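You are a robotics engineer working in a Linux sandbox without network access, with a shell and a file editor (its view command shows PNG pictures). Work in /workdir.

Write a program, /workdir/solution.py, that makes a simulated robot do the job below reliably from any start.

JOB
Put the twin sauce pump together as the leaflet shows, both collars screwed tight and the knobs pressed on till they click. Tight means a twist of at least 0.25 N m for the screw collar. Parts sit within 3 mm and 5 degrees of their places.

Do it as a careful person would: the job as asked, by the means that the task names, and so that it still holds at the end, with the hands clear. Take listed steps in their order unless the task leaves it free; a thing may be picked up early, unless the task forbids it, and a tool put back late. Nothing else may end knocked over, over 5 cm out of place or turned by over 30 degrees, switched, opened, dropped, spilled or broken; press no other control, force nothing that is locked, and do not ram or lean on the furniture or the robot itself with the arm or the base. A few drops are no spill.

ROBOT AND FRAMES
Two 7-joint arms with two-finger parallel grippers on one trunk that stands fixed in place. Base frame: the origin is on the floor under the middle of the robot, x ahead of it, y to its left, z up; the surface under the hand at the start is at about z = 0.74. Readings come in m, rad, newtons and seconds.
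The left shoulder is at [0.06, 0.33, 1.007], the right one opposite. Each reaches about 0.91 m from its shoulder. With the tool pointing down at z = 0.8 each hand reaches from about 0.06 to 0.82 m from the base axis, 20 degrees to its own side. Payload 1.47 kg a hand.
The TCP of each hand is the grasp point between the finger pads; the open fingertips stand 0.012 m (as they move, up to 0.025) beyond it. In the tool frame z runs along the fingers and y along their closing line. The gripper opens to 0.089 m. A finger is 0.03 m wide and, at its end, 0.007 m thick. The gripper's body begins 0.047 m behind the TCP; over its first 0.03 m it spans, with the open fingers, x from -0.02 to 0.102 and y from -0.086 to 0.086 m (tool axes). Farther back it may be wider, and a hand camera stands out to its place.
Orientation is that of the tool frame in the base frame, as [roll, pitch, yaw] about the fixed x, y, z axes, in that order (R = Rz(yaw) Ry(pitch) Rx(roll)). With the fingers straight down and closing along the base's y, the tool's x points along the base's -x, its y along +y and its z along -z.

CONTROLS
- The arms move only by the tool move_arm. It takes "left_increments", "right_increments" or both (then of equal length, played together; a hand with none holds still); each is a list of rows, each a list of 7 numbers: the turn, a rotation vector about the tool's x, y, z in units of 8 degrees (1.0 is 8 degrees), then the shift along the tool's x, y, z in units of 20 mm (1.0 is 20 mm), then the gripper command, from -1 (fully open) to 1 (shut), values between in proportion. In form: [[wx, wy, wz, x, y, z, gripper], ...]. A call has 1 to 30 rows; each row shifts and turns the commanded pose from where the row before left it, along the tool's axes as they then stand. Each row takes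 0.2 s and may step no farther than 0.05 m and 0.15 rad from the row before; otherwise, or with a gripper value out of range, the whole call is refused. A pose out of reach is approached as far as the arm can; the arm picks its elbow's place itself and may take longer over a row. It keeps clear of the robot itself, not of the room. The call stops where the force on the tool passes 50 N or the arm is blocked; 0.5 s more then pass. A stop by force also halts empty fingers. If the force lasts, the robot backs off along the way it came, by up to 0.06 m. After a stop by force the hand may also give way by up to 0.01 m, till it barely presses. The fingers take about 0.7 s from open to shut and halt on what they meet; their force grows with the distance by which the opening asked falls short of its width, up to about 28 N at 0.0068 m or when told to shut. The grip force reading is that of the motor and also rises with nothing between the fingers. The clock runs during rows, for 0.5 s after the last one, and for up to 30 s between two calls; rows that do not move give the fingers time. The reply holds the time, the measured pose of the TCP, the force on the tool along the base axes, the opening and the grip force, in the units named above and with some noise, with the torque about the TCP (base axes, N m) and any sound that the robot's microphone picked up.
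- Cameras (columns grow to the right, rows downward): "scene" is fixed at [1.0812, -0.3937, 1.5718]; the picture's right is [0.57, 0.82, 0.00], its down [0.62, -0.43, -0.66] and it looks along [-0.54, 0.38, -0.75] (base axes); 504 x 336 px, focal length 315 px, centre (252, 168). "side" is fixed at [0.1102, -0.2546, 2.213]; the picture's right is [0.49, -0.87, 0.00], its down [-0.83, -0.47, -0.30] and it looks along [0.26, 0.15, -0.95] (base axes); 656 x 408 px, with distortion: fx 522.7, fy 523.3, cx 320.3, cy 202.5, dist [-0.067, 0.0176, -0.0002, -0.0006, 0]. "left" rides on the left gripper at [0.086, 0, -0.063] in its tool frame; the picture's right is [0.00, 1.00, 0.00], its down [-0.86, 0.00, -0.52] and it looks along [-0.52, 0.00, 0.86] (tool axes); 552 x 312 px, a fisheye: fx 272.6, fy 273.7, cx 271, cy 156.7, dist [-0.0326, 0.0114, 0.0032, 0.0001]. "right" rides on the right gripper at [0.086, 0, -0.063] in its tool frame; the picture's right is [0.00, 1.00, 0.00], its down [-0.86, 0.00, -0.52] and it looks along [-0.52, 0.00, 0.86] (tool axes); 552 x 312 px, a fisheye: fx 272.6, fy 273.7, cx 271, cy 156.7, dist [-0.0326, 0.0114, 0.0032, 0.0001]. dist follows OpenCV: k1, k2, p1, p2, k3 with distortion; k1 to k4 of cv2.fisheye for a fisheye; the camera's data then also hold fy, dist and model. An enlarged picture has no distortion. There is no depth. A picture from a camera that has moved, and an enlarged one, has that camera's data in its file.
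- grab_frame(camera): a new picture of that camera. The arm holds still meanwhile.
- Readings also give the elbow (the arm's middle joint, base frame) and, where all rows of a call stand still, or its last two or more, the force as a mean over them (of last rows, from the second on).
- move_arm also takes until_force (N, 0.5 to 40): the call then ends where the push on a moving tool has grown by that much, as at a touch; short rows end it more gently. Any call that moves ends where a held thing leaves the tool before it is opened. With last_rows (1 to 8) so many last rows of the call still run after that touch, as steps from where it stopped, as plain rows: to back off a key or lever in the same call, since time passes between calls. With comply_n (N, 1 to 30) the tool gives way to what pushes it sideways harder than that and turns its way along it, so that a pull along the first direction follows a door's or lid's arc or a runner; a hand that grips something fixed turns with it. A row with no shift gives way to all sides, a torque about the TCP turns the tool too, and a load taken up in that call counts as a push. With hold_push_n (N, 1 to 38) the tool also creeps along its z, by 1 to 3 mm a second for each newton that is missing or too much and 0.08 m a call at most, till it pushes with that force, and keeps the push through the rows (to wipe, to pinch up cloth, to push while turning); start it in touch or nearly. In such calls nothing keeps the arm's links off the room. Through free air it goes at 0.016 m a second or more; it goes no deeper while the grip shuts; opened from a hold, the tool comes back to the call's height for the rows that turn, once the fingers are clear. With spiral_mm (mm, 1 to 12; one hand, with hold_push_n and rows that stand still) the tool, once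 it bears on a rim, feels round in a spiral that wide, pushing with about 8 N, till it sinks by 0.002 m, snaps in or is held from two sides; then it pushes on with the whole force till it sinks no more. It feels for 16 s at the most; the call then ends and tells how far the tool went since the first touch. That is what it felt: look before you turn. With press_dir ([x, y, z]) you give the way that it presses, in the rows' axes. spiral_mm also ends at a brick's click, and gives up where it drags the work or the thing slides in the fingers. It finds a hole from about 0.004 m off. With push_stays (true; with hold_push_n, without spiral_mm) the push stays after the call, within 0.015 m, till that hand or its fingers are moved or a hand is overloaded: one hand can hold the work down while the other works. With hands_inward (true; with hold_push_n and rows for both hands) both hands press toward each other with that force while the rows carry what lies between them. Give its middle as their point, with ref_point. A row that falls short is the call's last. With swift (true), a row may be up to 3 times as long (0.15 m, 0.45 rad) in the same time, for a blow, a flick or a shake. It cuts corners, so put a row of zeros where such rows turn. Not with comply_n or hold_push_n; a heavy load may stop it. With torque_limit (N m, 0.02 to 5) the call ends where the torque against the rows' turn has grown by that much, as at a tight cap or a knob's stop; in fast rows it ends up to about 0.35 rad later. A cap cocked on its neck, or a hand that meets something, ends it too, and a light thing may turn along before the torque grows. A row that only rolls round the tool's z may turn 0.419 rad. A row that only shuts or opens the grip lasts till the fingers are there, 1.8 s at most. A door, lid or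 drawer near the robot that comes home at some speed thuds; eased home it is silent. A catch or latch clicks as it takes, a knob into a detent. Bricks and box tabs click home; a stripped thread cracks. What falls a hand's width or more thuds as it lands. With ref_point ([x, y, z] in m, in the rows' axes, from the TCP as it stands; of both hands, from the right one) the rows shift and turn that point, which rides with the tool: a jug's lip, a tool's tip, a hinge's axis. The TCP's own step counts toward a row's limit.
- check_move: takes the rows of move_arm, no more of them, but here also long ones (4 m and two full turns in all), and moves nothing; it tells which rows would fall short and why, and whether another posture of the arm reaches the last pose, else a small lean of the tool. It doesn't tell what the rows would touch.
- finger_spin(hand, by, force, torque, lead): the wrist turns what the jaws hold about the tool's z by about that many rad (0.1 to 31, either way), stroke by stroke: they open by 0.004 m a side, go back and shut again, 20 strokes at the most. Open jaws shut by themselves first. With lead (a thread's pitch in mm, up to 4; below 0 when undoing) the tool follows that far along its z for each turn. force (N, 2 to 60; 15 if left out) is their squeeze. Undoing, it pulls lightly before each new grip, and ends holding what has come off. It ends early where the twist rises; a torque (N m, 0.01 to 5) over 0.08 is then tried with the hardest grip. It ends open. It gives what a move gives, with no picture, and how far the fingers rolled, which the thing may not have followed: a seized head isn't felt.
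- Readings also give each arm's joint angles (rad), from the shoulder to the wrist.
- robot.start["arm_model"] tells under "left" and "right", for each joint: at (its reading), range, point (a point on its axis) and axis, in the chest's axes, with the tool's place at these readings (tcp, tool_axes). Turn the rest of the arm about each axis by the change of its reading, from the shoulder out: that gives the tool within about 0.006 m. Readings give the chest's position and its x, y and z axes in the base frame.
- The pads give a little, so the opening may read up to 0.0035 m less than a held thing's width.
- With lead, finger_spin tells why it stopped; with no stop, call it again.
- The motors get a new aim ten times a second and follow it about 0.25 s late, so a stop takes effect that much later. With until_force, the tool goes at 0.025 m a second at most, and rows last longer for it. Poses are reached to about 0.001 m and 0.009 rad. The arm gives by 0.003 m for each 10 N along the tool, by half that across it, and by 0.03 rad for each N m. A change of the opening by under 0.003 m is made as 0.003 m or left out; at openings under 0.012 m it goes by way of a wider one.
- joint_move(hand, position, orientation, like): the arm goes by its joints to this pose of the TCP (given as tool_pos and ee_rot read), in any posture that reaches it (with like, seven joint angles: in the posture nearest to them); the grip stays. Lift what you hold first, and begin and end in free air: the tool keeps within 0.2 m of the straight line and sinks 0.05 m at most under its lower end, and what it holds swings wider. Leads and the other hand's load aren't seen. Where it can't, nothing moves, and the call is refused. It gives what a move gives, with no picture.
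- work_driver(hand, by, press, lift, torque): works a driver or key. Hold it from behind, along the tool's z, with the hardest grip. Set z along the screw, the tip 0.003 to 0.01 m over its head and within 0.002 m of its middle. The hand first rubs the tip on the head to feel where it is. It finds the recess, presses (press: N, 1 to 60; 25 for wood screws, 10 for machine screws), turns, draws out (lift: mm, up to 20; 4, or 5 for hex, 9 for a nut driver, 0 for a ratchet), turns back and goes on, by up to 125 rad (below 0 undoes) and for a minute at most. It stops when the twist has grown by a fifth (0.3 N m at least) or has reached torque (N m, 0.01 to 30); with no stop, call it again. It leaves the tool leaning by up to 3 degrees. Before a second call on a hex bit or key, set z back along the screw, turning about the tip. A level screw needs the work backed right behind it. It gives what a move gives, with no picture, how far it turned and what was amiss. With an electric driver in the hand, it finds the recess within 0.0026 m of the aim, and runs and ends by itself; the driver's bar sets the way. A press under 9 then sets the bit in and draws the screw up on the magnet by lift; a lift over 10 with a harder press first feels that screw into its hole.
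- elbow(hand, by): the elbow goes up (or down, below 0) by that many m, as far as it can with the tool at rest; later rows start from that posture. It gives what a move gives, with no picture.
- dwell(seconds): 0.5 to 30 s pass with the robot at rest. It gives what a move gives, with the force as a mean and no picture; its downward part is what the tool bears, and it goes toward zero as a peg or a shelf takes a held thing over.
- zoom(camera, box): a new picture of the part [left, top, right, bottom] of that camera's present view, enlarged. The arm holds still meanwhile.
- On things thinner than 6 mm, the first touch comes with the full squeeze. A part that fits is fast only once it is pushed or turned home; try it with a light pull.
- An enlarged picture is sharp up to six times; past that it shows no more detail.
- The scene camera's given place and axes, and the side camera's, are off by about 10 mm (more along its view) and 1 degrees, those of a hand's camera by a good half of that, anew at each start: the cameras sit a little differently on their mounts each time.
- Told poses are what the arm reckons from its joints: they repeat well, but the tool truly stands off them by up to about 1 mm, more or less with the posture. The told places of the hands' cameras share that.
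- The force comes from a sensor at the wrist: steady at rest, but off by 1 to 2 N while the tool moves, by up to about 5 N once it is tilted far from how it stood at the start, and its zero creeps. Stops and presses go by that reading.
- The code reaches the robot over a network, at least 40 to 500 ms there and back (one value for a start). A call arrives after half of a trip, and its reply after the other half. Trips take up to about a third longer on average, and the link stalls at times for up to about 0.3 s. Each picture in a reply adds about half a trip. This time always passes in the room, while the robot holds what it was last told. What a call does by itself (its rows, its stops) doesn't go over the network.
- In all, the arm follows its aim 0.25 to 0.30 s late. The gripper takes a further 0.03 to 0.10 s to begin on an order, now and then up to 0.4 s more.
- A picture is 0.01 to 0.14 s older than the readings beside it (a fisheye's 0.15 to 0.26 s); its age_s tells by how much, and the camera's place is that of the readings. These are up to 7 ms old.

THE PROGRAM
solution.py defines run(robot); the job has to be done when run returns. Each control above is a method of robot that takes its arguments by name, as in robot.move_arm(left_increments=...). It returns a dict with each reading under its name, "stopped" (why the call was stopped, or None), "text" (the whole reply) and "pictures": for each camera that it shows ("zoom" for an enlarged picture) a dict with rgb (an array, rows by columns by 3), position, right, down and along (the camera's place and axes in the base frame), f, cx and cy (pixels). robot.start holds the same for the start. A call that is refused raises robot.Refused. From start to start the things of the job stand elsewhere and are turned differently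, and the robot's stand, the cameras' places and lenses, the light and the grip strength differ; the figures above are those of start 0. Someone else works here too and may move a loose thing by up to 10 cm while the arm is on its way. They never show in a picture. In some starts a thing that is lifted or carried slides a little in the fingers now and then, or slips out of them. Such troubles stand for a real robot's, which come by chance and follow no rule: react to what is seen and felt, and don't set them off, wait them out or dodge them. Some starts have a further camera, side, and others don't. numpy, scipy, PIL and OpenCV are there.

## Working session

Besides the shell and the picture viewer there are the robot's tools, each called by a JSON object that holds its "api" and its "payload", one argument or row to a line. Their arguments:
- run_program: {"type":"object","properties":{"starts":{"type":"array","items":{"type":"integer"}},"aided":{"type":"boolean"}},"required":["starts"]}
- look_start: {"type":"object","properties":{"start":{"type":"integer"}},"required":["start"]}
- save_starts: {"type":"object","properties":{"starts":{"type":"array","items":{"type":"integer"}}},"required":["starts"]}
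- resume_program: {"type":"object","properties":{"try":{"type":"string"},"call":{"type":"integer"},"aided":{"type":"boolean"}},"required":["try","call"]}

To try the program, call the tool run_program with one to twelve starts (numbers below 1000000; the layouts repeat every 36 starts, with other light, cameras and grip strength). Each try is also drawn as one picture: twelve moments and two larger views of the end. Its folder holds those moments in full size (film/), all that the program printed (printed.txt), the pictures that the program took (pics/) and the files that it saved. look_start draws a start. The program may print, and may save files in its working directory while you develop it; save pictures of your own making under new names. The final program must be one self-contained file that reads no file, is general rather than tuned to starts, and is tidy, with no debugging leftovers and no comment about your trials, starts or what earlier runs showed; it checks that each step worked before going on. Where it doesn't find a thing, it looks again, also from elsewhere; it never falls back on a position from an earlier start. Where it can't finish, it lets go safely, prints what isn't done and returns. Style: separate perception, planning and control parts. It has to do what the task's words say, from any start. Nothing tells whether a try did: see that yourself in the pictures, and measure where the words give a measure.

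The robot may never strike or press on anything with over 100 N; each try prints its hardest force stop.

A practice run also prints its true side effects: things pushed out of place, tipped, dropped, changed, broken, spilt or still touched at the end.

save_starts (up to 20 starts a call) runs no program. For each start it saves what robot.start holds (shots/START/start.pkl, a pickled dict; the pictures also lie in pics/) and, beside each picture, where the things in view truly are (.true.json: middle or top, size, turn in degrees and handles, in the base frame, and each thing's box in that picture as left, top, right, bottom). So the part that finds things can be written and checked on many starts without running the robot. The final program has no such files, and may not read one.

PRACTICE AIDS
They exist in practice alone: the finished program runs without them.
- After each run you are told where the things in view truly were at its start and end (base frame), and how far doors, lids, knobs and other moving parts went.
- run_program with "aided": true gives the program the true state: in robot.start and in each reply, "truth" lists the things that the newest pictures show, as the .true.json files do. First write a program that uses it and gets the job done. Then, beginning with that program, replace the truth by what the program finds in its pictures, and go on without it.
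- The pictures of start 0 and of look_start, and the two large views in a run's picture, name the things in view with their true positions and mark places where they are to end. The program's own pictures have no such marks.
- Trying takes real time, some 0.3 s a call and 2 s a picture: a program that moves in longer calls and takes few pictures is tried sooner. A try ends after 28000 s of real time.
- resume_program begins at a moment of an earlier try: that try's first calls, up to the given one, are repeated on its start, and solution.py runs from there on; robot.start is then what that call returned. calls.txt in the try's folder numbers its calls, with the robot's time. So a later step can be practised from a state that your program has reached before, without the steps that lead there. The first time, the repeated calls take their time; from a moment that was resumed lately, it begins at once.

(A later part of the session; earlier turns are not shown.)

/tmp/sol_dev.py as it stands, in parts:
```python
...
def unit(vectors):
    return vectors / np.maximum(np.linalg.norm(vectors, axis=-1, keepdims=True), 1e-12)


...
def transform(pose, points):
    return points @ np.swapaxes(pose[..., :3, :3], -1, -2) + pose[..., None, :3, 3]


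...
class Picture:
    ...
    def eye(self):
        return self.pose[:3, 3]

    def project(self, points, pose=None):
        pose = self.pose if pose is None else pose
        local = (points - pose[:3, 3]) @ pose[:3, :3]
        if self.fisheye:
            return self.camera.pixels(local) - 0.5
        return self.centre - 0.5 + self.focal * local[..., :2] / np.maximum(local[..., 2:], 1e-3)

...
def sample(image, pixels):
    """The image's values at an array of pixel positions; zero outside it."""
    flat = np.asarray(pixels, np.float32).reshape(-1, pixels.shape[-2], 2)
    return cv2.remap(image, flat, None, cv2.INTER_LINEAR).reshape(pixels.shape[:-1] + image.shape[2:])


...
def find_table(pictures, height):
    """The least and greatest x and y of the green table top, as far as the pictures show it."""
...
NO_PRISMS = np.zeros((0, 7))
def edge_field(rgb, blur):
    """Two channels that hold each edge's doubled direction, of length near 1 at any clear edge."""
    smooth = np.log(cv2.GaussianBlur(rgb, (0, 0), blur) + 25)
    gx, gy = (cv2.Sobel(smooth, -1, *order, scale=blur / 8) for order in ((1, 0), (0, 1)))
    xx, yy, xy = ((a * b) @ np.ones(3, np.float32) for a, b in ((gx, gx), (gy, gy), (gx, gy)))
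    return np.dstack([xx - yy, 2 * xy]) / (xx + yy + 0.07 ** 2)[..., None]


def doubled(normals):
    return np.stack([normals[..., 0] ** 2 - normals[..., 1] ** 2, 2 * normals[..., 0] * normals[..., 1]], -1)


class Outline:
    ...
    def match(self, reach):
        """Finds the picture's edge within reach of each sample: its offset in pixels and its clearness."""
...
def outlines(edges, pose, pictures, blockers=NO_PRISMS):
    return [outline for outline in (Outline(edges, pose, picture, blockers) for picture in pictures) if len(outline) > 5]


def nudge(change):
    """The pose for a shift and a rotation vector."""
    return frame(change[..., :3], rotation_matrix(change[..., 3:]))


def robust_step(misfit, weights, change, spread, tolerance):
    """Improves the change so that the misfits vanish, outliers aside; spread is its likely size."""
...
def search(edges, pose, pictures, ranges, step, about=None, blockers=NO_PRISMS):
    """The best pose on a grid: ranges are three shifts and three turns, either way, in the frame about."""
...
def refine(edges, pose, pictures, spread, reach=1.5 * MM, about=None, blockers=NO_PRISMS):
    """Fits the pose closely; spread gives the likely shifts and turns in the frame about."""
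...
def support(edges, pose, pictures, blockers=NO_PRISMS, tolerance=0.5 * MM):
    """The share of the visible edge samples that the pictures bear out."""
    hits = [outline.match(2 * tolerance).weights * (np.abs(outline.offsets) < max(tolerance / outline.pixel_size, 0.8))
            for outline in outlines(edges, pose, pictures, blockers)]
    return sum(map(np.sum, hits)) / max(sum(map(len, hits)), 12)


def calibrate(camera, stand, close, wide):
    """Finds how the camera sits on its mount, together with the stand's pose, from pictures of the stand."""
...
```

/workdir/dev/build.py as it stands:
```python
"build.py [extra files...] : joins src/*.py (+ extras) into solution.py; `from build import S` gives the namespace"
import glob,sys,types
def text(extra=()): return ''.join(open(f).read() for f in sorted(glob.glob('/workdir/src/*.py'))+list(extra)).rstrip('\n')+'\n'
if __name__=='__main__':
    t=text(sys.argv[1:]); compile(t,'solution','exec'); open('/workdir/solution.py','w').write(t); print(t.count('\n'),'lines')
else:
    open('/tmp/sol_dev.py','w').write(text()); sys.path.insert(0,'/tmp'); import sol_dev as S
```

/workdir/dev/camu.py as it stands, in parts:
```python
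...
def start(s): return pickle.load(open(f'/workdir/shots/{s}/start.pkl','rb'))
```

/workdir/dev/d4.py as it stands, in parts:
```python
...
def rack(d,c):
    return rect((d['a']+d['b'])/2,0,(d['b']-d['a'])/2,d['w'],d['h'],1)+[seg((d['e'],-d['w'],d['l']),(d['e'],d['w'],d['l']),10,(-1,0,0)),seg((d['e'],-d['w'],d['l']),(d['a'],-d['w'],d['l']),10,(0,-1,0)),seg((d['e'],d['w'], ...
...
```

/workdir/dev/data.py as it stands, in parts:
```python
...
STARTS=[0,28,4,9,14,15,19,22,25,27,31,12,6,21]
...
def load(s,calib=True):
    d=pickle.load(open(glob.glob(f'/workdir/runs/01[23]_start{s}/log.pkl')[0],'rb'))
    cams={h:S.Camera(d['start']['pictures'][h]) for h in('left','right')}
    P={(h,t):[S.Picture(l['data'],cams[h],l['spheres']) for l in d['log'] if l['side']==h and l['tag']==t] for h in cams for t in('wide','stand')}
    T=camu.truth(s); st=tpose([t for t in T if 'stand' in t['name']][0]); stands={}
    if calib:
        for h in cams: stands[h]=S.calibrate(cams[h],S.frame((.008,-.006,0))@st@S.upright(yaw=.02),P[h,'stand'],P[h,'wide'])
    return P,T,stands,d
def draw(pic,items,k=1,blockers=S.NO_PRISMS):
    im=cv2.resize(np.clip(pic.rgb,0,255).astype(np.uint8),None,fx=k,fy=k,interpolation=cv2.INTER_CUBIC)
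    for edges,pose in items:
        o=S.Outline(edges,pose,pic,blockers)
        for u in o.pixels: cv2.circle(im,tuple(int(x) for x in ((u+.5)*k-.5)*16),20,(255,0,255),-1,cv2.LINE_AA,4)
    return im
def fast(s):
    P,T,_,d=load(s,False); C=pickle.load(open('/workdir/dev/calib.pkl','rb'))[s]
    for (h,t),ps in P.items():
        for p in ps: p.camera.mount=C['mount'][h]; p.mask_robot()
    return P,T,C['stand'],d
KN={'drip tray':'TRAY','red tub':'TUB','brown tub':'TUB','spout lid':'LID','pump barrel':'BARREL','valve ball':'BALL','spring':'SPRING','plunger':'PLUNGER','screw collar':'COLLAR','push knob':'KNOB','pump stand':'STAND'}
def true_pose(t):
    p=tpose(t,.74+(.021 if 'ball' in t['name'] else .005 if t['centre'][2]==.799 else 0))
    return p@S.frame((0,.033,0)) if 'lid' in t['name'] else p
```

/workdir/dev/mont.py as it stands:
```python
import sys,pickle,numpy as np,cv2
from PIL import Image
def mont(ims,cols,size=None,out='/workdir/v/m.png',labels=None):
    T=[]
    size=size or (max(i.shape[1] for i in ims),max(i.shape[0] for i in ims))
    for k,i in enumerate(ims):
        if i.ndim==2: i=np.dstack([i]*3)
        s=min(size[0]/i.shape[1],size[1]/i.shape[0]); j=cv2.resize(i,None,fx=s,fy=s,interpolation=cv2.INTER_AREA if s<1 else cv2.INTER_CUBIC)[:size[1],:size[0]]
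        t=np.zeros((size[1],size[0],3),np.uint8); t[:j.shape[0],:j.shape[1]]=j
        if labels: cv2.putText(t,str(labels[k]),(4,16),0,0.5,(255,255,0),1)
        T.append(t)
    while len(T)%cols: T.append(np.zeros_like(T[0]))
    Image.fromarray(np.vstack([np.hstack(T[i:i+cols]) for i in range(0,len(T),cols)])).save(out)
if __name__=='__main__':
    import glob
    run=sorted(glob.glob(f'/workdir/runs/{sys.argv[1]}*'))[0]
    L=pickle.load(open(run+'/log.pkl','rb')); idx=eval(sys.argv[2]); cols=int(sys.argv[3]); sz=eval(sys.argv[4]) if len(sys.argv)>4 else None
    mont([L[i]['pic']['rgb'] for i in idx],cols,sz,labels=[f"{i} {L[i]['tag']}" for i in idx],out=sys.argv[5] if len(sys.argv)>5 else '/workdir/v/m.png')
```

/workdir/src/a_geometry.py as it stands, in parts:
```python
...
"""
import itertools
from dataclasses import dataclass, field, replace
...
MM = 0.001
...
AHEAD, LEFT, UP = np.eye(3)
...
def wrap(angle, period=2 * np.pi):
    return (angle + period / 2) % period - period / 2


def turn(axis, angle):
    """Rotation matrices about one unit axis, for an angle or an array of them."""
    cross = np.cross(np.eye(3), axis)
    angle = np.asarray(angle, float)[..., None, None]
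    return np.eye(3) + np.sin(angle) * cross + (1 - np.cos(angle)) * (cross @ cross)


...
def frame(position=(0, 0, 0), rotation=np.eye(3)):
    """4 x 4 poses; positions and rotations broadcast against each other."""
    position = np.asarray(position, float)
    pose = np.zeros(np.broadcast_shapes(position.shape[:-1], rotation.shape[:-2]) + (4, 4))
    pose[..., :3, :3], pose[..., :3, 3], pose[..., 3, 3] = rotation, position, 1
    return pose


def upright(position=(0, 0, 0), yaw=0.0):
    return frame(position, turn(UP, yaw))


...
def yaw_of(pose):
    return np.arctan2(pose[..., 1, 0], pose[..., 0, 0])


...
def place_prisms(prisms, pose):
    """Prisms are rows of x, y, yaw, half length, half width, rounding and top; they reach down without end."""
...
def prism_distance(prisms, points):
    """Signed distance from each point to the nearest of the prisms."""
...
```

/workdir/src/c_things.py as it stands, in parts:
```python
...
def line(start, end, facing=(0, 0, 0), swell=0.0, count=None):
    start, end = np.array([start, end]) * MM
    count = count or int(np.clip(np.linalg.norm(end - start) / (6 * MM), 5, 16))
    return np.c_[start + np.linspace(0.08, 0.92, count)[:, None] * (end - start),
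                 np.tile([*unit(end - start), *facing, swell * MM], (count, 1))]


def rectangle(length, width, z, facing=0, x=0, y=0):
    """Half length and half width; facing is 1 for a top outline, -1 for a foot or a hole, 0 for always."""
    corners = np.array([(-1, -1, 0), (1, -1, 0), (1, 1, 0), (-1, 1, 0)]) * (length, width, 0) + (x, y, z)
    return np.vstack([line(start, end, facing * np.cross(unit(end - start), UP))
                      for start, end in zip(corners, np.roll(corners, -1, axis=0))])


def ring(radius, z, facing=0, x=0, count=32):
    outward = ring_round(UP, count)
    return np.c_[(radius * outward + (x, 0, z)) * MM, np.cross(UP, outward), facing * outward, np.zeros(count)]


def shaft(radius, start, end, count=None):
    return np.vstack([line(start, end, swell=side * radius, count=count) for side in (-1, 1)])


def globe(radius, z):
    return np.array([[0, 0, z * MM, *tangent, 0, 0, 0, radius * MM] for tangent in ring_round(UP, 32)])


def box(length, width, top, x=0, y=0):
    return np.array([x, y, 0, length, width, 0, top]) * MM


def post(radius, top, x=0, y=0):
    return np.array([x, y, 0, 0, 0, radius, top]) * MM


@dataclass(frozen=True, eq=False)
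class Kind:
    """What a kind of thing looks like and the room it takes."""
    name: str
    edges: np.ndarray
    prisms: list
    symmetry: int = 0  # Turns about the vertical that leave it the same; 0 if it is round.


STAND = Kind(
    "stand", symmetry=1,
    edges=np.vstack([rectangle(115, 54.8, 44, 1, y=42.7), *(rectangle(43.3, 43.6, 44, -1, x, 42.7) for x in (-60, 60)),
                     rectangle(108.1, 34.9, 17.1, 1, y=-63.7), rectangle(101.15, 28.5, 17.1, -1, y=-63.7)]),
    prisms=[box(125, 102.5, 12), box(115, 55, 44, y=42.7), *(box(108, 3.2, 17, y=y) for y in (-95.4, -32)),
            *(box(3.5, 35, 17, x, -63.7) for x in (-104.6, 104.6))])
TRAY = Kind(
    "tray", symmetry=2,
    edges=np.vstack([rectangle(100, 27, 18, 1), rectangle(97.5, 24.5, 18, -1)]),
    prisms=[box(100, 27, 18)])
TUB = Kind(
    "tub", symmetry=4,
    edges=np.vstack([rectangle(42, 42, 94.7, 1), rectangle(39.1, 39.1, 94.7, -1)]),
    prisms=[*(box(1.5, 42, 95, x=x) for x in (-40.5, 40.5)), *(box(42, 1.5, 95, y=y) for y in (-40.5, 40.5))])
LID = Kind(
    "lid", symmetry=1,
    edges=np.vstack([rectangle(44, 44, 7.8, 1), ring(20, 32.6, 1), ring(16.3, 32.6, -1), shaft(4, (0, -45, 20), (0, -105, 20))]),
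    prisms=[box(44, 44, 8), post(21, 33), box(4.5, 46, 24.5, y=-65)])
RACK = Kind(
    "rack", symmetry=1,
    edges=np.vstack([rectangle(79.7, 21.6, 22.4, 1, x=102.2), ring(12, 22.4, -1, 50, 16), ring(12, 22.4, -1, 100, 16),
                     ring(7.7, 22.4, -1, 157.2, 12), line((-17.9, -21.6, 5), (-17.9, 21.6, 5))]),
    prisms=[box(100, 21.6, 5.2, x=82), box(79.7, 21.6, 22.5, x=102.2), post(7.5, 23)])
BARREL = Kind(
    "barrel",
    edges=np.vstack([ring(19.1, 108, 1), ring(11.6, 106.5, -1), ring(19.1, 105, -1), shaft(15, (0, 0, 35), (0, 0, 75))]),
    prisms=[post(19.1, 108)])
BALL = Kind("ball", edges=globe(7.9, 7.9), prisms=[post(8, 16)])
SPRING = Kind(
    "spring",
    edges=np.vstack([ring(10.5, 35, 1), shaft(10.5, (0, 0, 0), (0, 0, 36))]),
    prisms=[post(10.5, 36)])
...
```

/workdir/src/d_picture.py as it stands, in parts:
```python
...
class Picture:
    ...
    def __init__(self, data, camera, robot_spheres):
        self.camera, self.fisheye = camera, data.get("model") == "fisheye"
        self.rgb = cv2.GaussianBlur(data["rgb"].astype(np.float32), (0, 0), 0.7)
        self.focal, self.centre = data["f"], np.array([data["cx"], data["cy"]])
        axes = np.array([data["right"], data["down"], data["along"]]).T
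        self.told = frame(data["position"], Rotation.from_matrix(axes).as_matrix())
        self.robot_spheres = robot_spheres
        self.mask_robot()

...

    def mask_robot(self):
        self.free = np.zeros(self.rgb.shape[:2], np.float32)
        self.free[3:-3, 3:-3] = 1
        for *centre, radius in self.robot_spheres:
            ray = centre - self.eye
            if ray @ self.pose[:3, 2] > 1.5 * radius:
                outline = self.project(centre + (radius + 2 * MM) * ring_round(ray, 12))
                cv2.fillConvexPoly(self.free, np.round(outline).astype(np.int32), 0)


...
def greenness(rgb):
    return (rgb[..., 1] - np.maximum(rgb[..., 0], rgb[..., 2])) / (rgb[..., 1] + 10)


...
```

```bash
cd /workdir/dev
cat >> data.py <<'E'
def fit_dims(model,dims,free,items,spread,reaches=(4,3,2,1.5,1,.7),dspread=5.):
    "items: list of [pose,pictures]; model(**dims)->edges (constant sample count)"
    n=len(free); x=np.zeros(n+6*len(items)); sp=np.r_[[dspread]*n,np.tile(spread,len(items))]
    D=lambda x:dict(dims,**{k:dims[k]+x[i] for i,k in enumerate(free)})
    PO=lambda x,j:items[j][0]@S.nudge(x[n+6*j:n+6*j+6])
    def pts(e,pose,pic):
        rays=e[:,:3]-S.transform(np.linalg.inv(pose),pic.eye[None]); return e[:,:3]+e[:,9:]*S.unit(np.cross(e[:,3:6],rays))
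    for r in reaches:
        e=model(**D(x)); seen=[]
        for j,(pose,pics) in enumerate(items):
            for o in S.outlines(e,PO(x,j),pics):
                al=pts(e,PO(x,j),o.picture); idx=np.linalg.norm(al[None]-o.points[:,None],axis=2).argmin(1); seen.append((j,o.match(r/1000),idx))
        def mis(x):
            e=model(**D(x)); out=[]
            for j,o,idx in seen:
                p=PO(x,j); out.append(((o.picture.project(S.transform(p,pts(e,p,o.picture)[idx]))-o.pixels)*o.normals).sum(1)-o.offsets)
            return np.concatenate(out)
        w=np.concatenate([o.weights for _,o,_ in seen]); x=S.robust_step(mis,w,x,sp,max(.25*r/1000/seen[0][1].pixel_size,.5))
    print({k:round(float(v),2) for k,v in D(x).items() if k in free},'med px',np.median(abs(mis(x))[w>.5]).round(2),int(w.sum()),len(w))
    return D(x),[PO(x,j) for j in range(len(items))]
E
cat > t6.py <<'E'
from data import *
ims=[]
for s in (0,28,4,27):
    P,T,st,d=fast(s); W=P['left','wide']+P['right','wide']
    xs,ys=np.arange(1.15,.55,-.0015),np.arange(.35,-.4,-.0015); G=np.stack(np.meshgrid(xs,ys,[.743],indexing='ij'),-1)[:,:,0]
    A=np.array([np.where(S.sample(p.free,p.project(G))[...,None]>.99,S.sample(p.rgb,p.project(G)),np.nan) for p in W]); im=np.nan_to_num(np.nanmean(A,0)).astype(np.uint8)
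    for x in np.arange(.6,1.15,.1): cv2.putText(im,f'{x:.1f}',(0,int((1.15-x)/.0015)+4),0,.4,(255,0,255))
    for y in np.arange(-.3,.35,.1): cv2.putText(im,f'|{y:.1f}',(int((.35-y)/.0015),395),0,.4,(255,0,255))
    ims.append(im); print(s,S.find_table(W,.74).round(3).ravel())
mont(ims,2)
st=camu.start(0)['pictures']
def ray(p,u):
    A=np.array([p['right'],p['down'],p['along']]); return p['position'],S.unit(A.T@[(u[0]-p['cx'])/p['f'],(u[1]-p['cy'])/p['f'],1])
def tri(R):
    return np.linalg.solve(sum(np.eye(3)-np.outer(d,d) for _,d in R),sum((np.eye(3)-np.outer(d,d))@c for c,d in R))
for a,b in(((277,8),(708/1.6,232/1.6)),((413,73),(505/1.6,368/1.6))): print(tri([ray(st['side'],a),ray(st['scene'],b)]))
E
python3 t6.py 2>&1 | grep -v -i warn
```

```text
  A=np.array([np.where(S.sample(p.free,p.project(G))[...,None]>.99,S.sample(p.rgb,p.project(G)),np.nan) for p in W]); im=np.nan_to_num(np.nanmean(A,0)).astype(np.uint8)
0 [ 0.312 -0.536  0.956  0.58 ]
28 [ 0.412 -0.632  1.064  0.488]
4 [ 0.36  -0.536  1.016  0.584]
27 [ 0.36  -0.636  1.016  0.484]
[0.88219947 0.32640676 0.99561074]
[ 0.87943229 -0.09721398  0.98920141]
```

View /workdir/v/m.png

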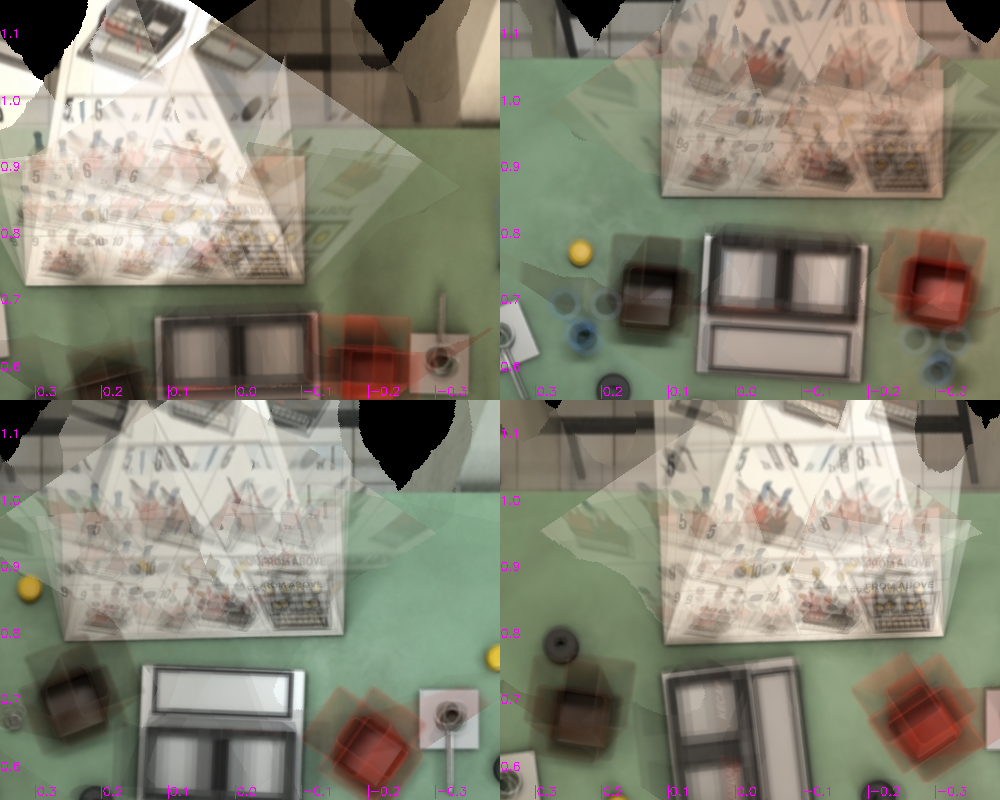

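```bash
cd /workdir/dev; cat > t7.py <<'E'
from data import *
def model(w,a,z,x): return np.vstack([S.line((0,-w,z),(0,w,z),count=30)]+[S.line((x,s*w,z),(x+297*np.sin(np.radians(a)),s*w,z+297*np.cos(np.radians(a))),count=20) for s in(-1,1)])
items=[]
for s,p in ((0,(.723,.105)),(28,(.855,-.103)),(4,(.793,.045)),(27,(.79,-.105))):
    P,T,st,d=fast(s); W=P['left','wide']+P['right','wide']
    pose=S.search(model(210,32,3,0),S.upright((*p,.74)),W,(.01,.01,0,0,0,.04),.002); items.append([pose,W+P['left','stand']+P['right','stand']])
D,po=fit_dims(model,dict(w=210,a=32,z=3,x=0),['w','a','z','x'],items,[.005,.005,0,0,0,.02],(6,4,3,2,1.5))
for p in po: print(p[:3,3].round(4),np.degrees(S.yaw_of(p)).round(2))
E
python3 t7.py
cd ../src; python3 - <<'E'
p='c_things.py'; t=open(p).read()
a=t.index('@dataclass(frozen=True')
t=t[:a]+'''@dataclass(frozen=True, eq=False)
class Kind:
    """What a kind of thing looks like and the room it takes."""
    name: str
    edges: np.ndarray
    prisms: list
    skin: np.ndarray  # Samples that show its colour from any side.
    colour: tuple  # Against the table's: log red to green, log blue to green, least and most log brightness.
    symmetry: int = 0  # Turns about the vertical that leave it the same; 0 if it is round.


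GREY, BLACK = (0.18, 0.16, -0.5, 0.7), (0.18, 0.18, -1.2, -0.4)
STAND = Kind(
    "stand", symmetry=1, colour=BLACK, skin=rectangle(108, 49, 44, y=42.7),
    edges=np.vstack([rectangle(115, 54.8, 44, 1, y=42.7), *(rectangle(43.3, 43.6, 44, -1, x, 42.7) for x in (-60, 60)),
                     rectangle(108.1, 34.9, 17.1, 1, y=-63.7), rectangle(101.15, 28.5, 17.1, -1, y=-63.7)]),
    prisms=[box(125, 102.5, 12), box(115, 55, 44, y=42.7), box(108, 35, 17, y=-63.7)])
LEAFLET = Kind(
    "leaflet", symmetry=1, colour=(0.2, 0.1, -0.2, 0.9), skin=line((3, -200, 8), (3, 200, 8)),
    edges=np.vstack([line((0, -210, 3), (0, 210, 3), count=40),
                     *(line((0, y, 3), end) for y in (-210, 210) for end in ((120, y, 2), (105, y, 171)))]),
    prisms=[box(95 - 8 * i, 211, 28 + 25.5 * i, x=95 + 8 * i) for i in range(10)])
RACK = Kind(
    "rack", symmetry=1, colour=GREY, skin=rectangle(70, 17, 22, x=102),
    edges=np.vstack([rectangle(79.7, 21.6, 22.4, 1, x=102.2), ring(12, 22.4, -1, 50, 16), ring(12, 22.4, -1, 100, 16),
                     ring(7.7, 22.4, -1, 157.2, 12), line((-17.9, -21.6, 5), (-17.9, 21.6, 5))]),
    prisms=[box(100, 21.6, 5.2, x=82), box(79.7, 21.6, 22.5, x=102.2), post(7.5, 21)])
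TRAY = Kind(
    "drip tray", symmetry=2, colour=GREY, skin=np.vstack([rectangle(80, 12, 10), line((-90, 0, 10), (90, 0, 10))]),
    edges=np.vstack([rectangle(100, 27, 18, 1), rectangle(97.5, 24.5, 18, -1)]),
    prisms=[box(100, 27, 18)])
RED_TUB = Kind(
    "red tub", symmetry=4, colour=(1.27, -0.21, -1.9, -0.5), skin=rectangle(40, 40, 75),
    edges=np.vstack([rectangle(42, 42, 94.7, 1), rectangle(39.1, 39.1, 94.7, -1)]),
    prisms=[*(box(1.5, 42, 95, x=x) for x in (-40.5, 40.5)), *(box(42, 1.5, 95, y=y) for y in (-40.5, 40.5))])
BROWN_TUB = replace(RED_TUB, name="brown tub", colour=(0.5, -0.13, -2.0, -0.5))
LID = Kind(
    "lid", symmetry=1, colour=GREY, skin=np.vstack([rectangle(35, 35, 6), line((0, -50, 20), (0, -105, 20), count=16)]),
    edges=np.vstack([rectangle(44, 44, 7.8, 1), ring(20, 32.6, 1), ring(16.3, 32.6, -1), shaft(4, (0, -45, 20), (0, -105, 20))]),
    prisms=[box(44, 44, 8), post(21, 33), box(4.5, 46, 24.5, y=-65)])
BARREL = Kind(
    "barrel", colour=(-0.18, 0.51, -0.8, 0.4), skin=ring(15.5, 106),
    edges=np.vstack([ring(19.1, 108, 1), ring(11.6, 106.5, -1), ring(19.1, 105, -1), shaft(15, (0, 0, 35), (0, 0, 75))]),
    prisms=[post(19.1, 108)])
BALL = Kind("ball", colour=(0.15, 0.16, -1.2, -0.1), skin=ring(4.5, 8), edges=globe(7.9, 7.9), prisms=[post(8, 16)])
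SPRING = Kind(
    "spring", colour=(0.14, 0.14, -0.8, 0.5), skin=np.vstack([ring(9.5, z, count=12) for z in (10, 20, 30)]),
    edges=np.vstack([ring(10.5, 35, 1), shaft(10.5, (0, 0, 0), (0, 0, 36))]),
    prisms=[post(10.5, 36)])
PLUNGER = Kind(
    "plunger", colour=GREY, skin=np.vstack([ring(8.5, 12, count=12), ring(2, 74, count=8)]),
    edges=np.vstack([ring(11, 12.6, 1), ring(11, 0, -1), ring(5.75, 74.5, 1, count=16), shaft(5.75, (0, 0, 20), (0, 0, 72))]),
    prisms=[post(11, 13), post(6, 75.5)])
COLLAR = Kind(
    "collar", colour=BLACK, skin=ring(16, 12),
    edges=np.vstack([ring(24.3, 16.3, 1), ring(24.6, 0, -1), ring(7.2, 16.3, -1, count=16)]),
    prisms=[post(25, 17)])
KNOB = Kind(
    "knob", colour=(0.34, -0.8, -0.3, 0.7), skin=ring(9, 12),
    edges=np.vstack([ring(17, 13.8, 1), ring(17, 0, -1), ring(13, 17.8, count=16)]),
    prisms=[post(17, 18.5)])


@dataclass(eq=False)
class Thing:
    kind: Kind
    pose: np.ndarray
    assembled: bool = False

    @property
    def position(self):
        return self.pose[:3, 3]

    @property
    def prisms(self):
        return place_prisms(self.kind.prisms, self.pose)


def prisms_of(things):
    return np.vstack([np.zeros((0, 7)), *(thing.prisms for thing in things)])


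'''
open(p,'w').write(t)
p='d_picture.py'; t=open(p).read()
t=t.replace('''    def mask_robot(self):''','''    @functools.cached_property
    def table_colour(self):
        green = greenness(self.rgb) * self.free
        return np.median(self.rgb[green >= 0.6 * np.percentile(green[green >= 0], 90)], 0)

    def colours(self, points):
        """Log red to green, log blue to green and log brightness at the points in view, against the table's."""
        pixels = self.project(points)
        red, green, blue = np.log((sample(self.rgb, pixels) + 10) / (self.table_colour + 10)).T
        return np.c_[red - green, blue - green, green][sample(self.free, pixels) > 0.99]

    def mask_robot(self):''')
open(p,'w').write(t)
p='a_geometry.py'; t=open(p).read(); t=t.replace("import itertools","import functools\nimport itertools"); open(p,'w').write(t)
E
cat > f_find.py <<'E'
# ======================================================================================
# Perception: finding things on the table
# ======================================================================================

def colour_share(kind, pose, pictures):
    """The share of the thing's skin that shows its colour."""
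    colours = np.vstack([picture.colours(transform(pose, kind.skin[:, :3])) for picture in pictures])
    tolerance = 0.11 + 0.4 * np.hypot(*np.subtract(kind.colour[:2], GREY[:2]))
    right = np.linalg.norm(colours[:, :2] - kind.colour[:2], axis=1) < tolerance
    return (right & (colours[:, 2] > kind.colour[2]) & (colours[:, 2] < kind.colour[3])).sum() / max(len(colours), 8)


def likeness(kind, pose, pictures, blockers=NO_PRISMS):
    """From 0 to 1: how well edges and colour bear out that the thing is there."""
    return np.sqrt(support(kind.edges, pose, pictures, blockers, 0.8 * MM) * colour_share(kind, pose, pictures))


class TableMap:
    """Pictures laid flat over the table at any height; edges at that height coincide in all of them."""
    CELL = 3 * MM

    def __init__(self, pictures, bounds, height):
        self.pictures, self.height = pictures, height
        self.corner = bounds[0] - 0.03
        self.shape = tuple(((bounds[1] - bounds[0] + 0.06) / self.CELL).astype(int))
        cells = np.moveaxis(np.indices(self.shape), 0, -1)
        self.points = np.dstack([self.corner + cells * self.CELL, np.full(self.shape, height)])
        self.levels = {}

    def level(self, z):
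        """The pictures' mean edge field at a height over the table; x runs down the rows, y along them."""
        if z not in self.levels:
            size, total, count = (2 * self.shape[1], 2 * self.shape[0]), 0, 0
            plane = np.array([[0, 0.5, -0.25], [0.5, 0, -0.25], [0, 0, 0]]) * self.CELL
            for picture in self.pictures:
                lens = np.c_[picture.focal * np.eye(3, 2), (*(picture.centre - 0.5), 1)]
                warp = lens @ picture.pose[:3, :3].T @ (plane + np.outer((*self.corner, self.height + z) - picture.eye, UP))
                rgb, free = (cv2.warpPerspective(image, warp, size, flags=cv2.INTER_LINEAR | cv2.WARP_INVERSE_MAP)
                             for image in (picture.rgb, picture.free))
                free = cv2.erode(free, np.ones((5, 5)))[..., None]
                total, count = total + edge_field(rgb, 0.8) * free, count + free
            mean = cv2.GaussianBlur(total / (count + 0.5), (0, 0), 0.8)
            self.levels[z] = cv2.resize(mean, self.shape[::-1], interpolation=cv2.INTER_AREA)
        return self.levels[z]

    def scores(self, kind, yaw):
        """For each cell: how well the level edges of a thing standing there at this yaw are borne out."""
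        edges = kind.edges[(np.abs(kind.edges[:, 5]) < 0.01) & (kind.edges[:, 2] > 1 * MM)]
        edges = edges[::len(edges) // 60 + 1]
        normals = np.cross(UP, edges[:, 3:6]) @ turn(UP, yaw).T
        offsets = (edges[:, :3] @ turn(UP, yaw).T + edges[:, 9:] * normals)[:, :2] / self.CELL
        total = np.zeros(self.shape + (2,), np.float32)
        for offset, z, direction in zip(np.round(offsets).astype(int), edges[:, 2], doubled(normals[:, 1::-1])):
            target = tuple(slice(max(-o, 0), n - max(o, 0)) for o, n in zip(offset, self.shape))
            source = tuple(slice(max(o, 0), n - max(-o, 0)) for o, n in zip(offset, self.shape))
            total[target] += cv2.multiply(self.level(round(z / (2 * MM)) * 2 * MM)[source], (*direction, 0, 0))
        return total.sum(2) / len(edges)

    def candidates(self, kind, taken, count=30):
        """Likely poses for the kind, the best first, outside the prisms that are taken."""
        size = np.linalg.norm(kind.edges[:, :2], axis=1).mean()
        yaws = np.arange(0, 2 * np.pi / kind.symmetry, 1.3 * self.CELL / size) if kind.symmetry else [0.0]
        best, best_yaw = np.full(self.shape, -1.0), np.zeros(self.shape)
        for yaw in np.linspace(-0.3, 0.3, 25) if kind is LEAFLET else yaws:
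            scores = self.scores(kind, yaw)
            best_yaw[scores > best], best = yaw, np.maximum(best, scores)
        best[prism_distance(taken, self.points) < 0] = -1
        peaks = np.argwhere((best == cv2.dilate(best, np.ones((5, 5)))) & (best > 0.02))
        peaks = peaks[np.argsort(-best[tuple(peaks.T)])][:count]
        return [upright(self.points[tuple(peak)], best_yaw[tuple(peak)]) for peak in peaks]


def settle(kind, pose, pictures, blockers=NO_PRISMS, extent=3 * MM):
    """Fits a thing that stands upright at a known height near the pose."""
    swing = 1.5 * extent / np.linalg.norm(kind.edges[:, :2], axis=1).mean() if kind.symmetry else 0
    pose = search(kind.edges, pose, pictures, (extent, extent, 0, 0, 0, swing), extent / 4, blockers=blockers)
    return refine(kind.edges, pose, pictures, (extent, extent, 0, 0, 0, swing), 1.2 * MM, blockers=blockers)


def find(kind, table_map, known, count=1):
    """Up to count things of the kind that are not among the known ones."""
    pictures, blockers = table_map.pictures, prisms_of(known)
    racks = [thing for thing in known if thing.kind is RACK]
    poses = [rack.pose @ frame(np.multiply(place, MM)) for rack in racks for place in RACK_PLACES.get(kind, ())]
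    poses += table_map.candidates(kind, blockers)
    rated = []
    for pose in [pose for pose in poses if colour_share(kind, pose, pictures) > 0.3][:count + 6]:
        pose = settle(kind, pose, pictures, blockers)
        rated.append((likeness(kind, pose, pictures, blockers), Thing(kind, pose)))
    found = []
    for rating, thing in sorted(rated, key=lambda pair: -pair[0]):
        others = [other for other in known + found if other.kind is not RACK or kind is RACK]
        if rating > 0.4 and prism_distance(prisms_of(others), thing.position[None] * (1, 1, 0))[0] > 5 * MM:
            found.append(thing); thing.rating = rating
    return found


RACK_PLACES = {BALL: [(0, 0, 21)], SPRING: [(50, 0, 5)], PLUNGER: [(100, 0, 5)], BARREL: [(157.2, 0, 5)]}


E
cd ../dev; sed -i "s/'red tub':'TUB','brown tub':'TUB'/'red tub':'RED_TUB','brown tub':'BROWN_TUB'/" data.py; cat > t8.py <<'E'
from data import *
import time,sys
ORDER=[(S.STAND,1),(S.LEAFLET,1),(S.RED_TUB,1),(S.BROWN_TUB,1),(S.RACK,2),(S.TRAY,1),(S.LID,2),(S.BARREL,2),(S.COLLAR,2),(S.KNOB,2),(S.BALL,2),(S.PLUNGER,2),(S.SPRING,2)]
OUT={}
for s in eval(sys.argv[1]) if len(sys.argv)>1 else STARTS:
    P,T,st,d=fast(s); W=P['left','wide']+P['right','wide']; t0=time.time()
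    B=S.find_table(W,.74); M=S.TableMap(W,B,(st['left'][2,3]+st['right'][2,3])/2); known=[]; txt=''
    for k,n in ORDER:
        t1=time.time(); f=S.find(k,M,known,n); known+=f[:n]
        tr=[true_pose(t) for t in T if getattr(S,KN[t['name']]) is k]
        err=max([min([np.linalg.norm((p-x.pose)[:2,3]) for x in f[:n]],default=1)+(min(abs(S.wrap(S.yaw_of(p)-S.yaw_of(x.pose),2*np.pi/k.symmetry)) for x in f[:n])>.05 if k.symmetry and f else 0) for p in tr],default=0)
        txt+=f"{k.name[:4]} {' '.join(f'{x.rating*100:.0f}' for x in f[:n])}{'/%.0f'%(f[n].rating*100) if len(f)>n else ''}{' !!%.0f'%(err*1000) if err>.003 or len(f)<n else ''}|"
    print(s,round(time.time()-t0),txt); OUT[s]=(B,[(x.kind.name,x.pose) for x in known])
if len(sys.argv)==1: pickle.dump(OUT,open('scenes.pkl','wb'))
E
python3 t8.py
```

```text
{'w': 209.95, 'a': 30.02, 'z': 5.28, 'x': -0.26} med px 0.29 1542 1578
[0.7229 0.1023 0.74  ] 0.31
[ 0.8538 -0.1012  0.74  ] -0.27
[0.7928 0.0449 0.74  ] 1.37
[ 0.789  -0.1045  0.74  ] 1.75
0 35 stan 96|leaf 81/51|red  91|brow 85/42|rack 96 95/69|drip 88|lid 88 81|barr 89 84|coll 95 93|knob 88 84|ball 83 81/53|plun 83 81/52|spri 81 56/56 !!217|
28 32 stan 83|leaf 79|red  83|brow 95|rack 97 93/71|drip 94/46|lid 85 81/50|barr 89 87|coll 91 86|knob 83 79|ball 86 85/81|plun 76 75/44|spri 81 81/52|
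4 33 stan 94|leaf 84/42|red  96/51|brow 86|rack 97 96/69|drip 91|lid 89 82|barr 91 87|coll 98 91|knob 89 87|ball 93 87/57|plun 76 72/57|spri 95 65/60|
9 29 stan 98|leaf 90/41|red  93|brow 97|rack 98 95/72|drip 91|lid 91 88|barr 93 93|coll 97 94|knob 82 82|ball 87 85/83 !!412|plun 80 78/44|spri 86 65/55 !!312|
14 25 stan 92|leaf 80/51|red  89|brow 90|rack 97 91/71|drip 98|lid 87 82 !!3|barr 89 88|coll 90 89|knob 86 82 !!3|ball 87 84/64|plun 75 74/52|spri 96 83/57|
15 31 stan 95|leaf 86/42|red  93|brow 87|rack 93 93/69|drip 89 !!3|lid 89 77|barr 90 81|coll 96 85|knob 91 76|ball 86 83/71|plun 77 68/53|spri 86 85/55|
19 26 stan 96|leaf 83|red  98|brow 94|rack 96 93/68|drip 87/44|lid 91 88/45|barr 91 88|coll 97 94|knob 90 86|ball 91 85/76|plun 80 72/44|spri 91 86/53|
22 29 stan 89|leaf 72/42|red  88|brow 89|rack 93 93/68|drip 89/41|lid 87 84/42|barr 90 88|coll 92 87|knob 87 81|ball 88 84/62|plun 74 72/50|spri 88 84/58|
25 22 stan 91|leaf 74|red  91|brow 82/40|rack 95 83/68|drip 87 !!4|lid 88 87|barr 90 84|coll 92 89|knob 81 79|ball 87 81/56|plun 74 67/47|spri 86 79/78|
27 24 stan 96|leaf 84|red  93|brow 92|rack 94 85/66|drip 97 !!3|lid 91 85|barr 90 89|coll 94 85|knob 94 84|ball 90 83/74|plun 79 76/63|spri 93 88/55|
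31 22 stan 96|leaf 88|red  95|brow 93|rack 96 96/70|drip 93/53|lid 92 89/45|barr 90 83|coll 99 89|knob 82 75|ball 90 87/72|plun 85 76/46|spri 87 86/57|
12 28 stan 93|leaf 88|red  92|brow 89|rack 96 96/69|drip 93|lid 87 85|barr 89 86|coll 93 92|knob 84 !!0|ball 91 89/74|plun 76 72/50|spri 92 79/64|
6 28 stan 93|leaf 78|red  88|brow 79|rack 97 83/69|drip 91/41 !!3|lid 81 74/42|barr 90 84|coll 94 86|knob 81 80|ball 92 91/65|plun 76 74/43|spri 85 84/58|
21 30 stan 97|leaf 84|red  92/42|brow 86/43|rack 96 91/72|drip 80 !!3|lid 85 82/43|barr 90 87|coll 95 91|knob 88 85|ball 88 83/71|plun 75 56/52|spri 91 85/56|
```

```bash
cd /workdir/dev; python3 - <<'E'
import pickle
from mont import mont
L=pickle.load(open('../runs/005_start0/log.pkl','rb')); M=pickle.load(open('../runs/008_start0/log.pkl','rb')); N=pickle.load(open('../runs/006_start0/log.pkl','rb')); K=pickle.load(open('../runs/009_start0/log.pkl','rb')); Q=pickle.load(open('../runs/010_start0/log.pkl','rb'))
c=lambda l:l['pic']['rgb']
mont([c(L[41])[150:400,150:400],c(L[45])[150:400,150:400],c(L[50])[150:400,130:380],c(M[8]),c(M[10]),c(M[11]),c(M[2]),c(M[6]),c(M[7]),c(M[14]),c(M[15]),c(K[0]),c(Q[0]),c(Q[2]),c(N[2]),c(N[6]),c(N[10]),c(N[11]),c(N[3]),c(N[7])],5,(330,330))
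E
```

```text
(no output)
```

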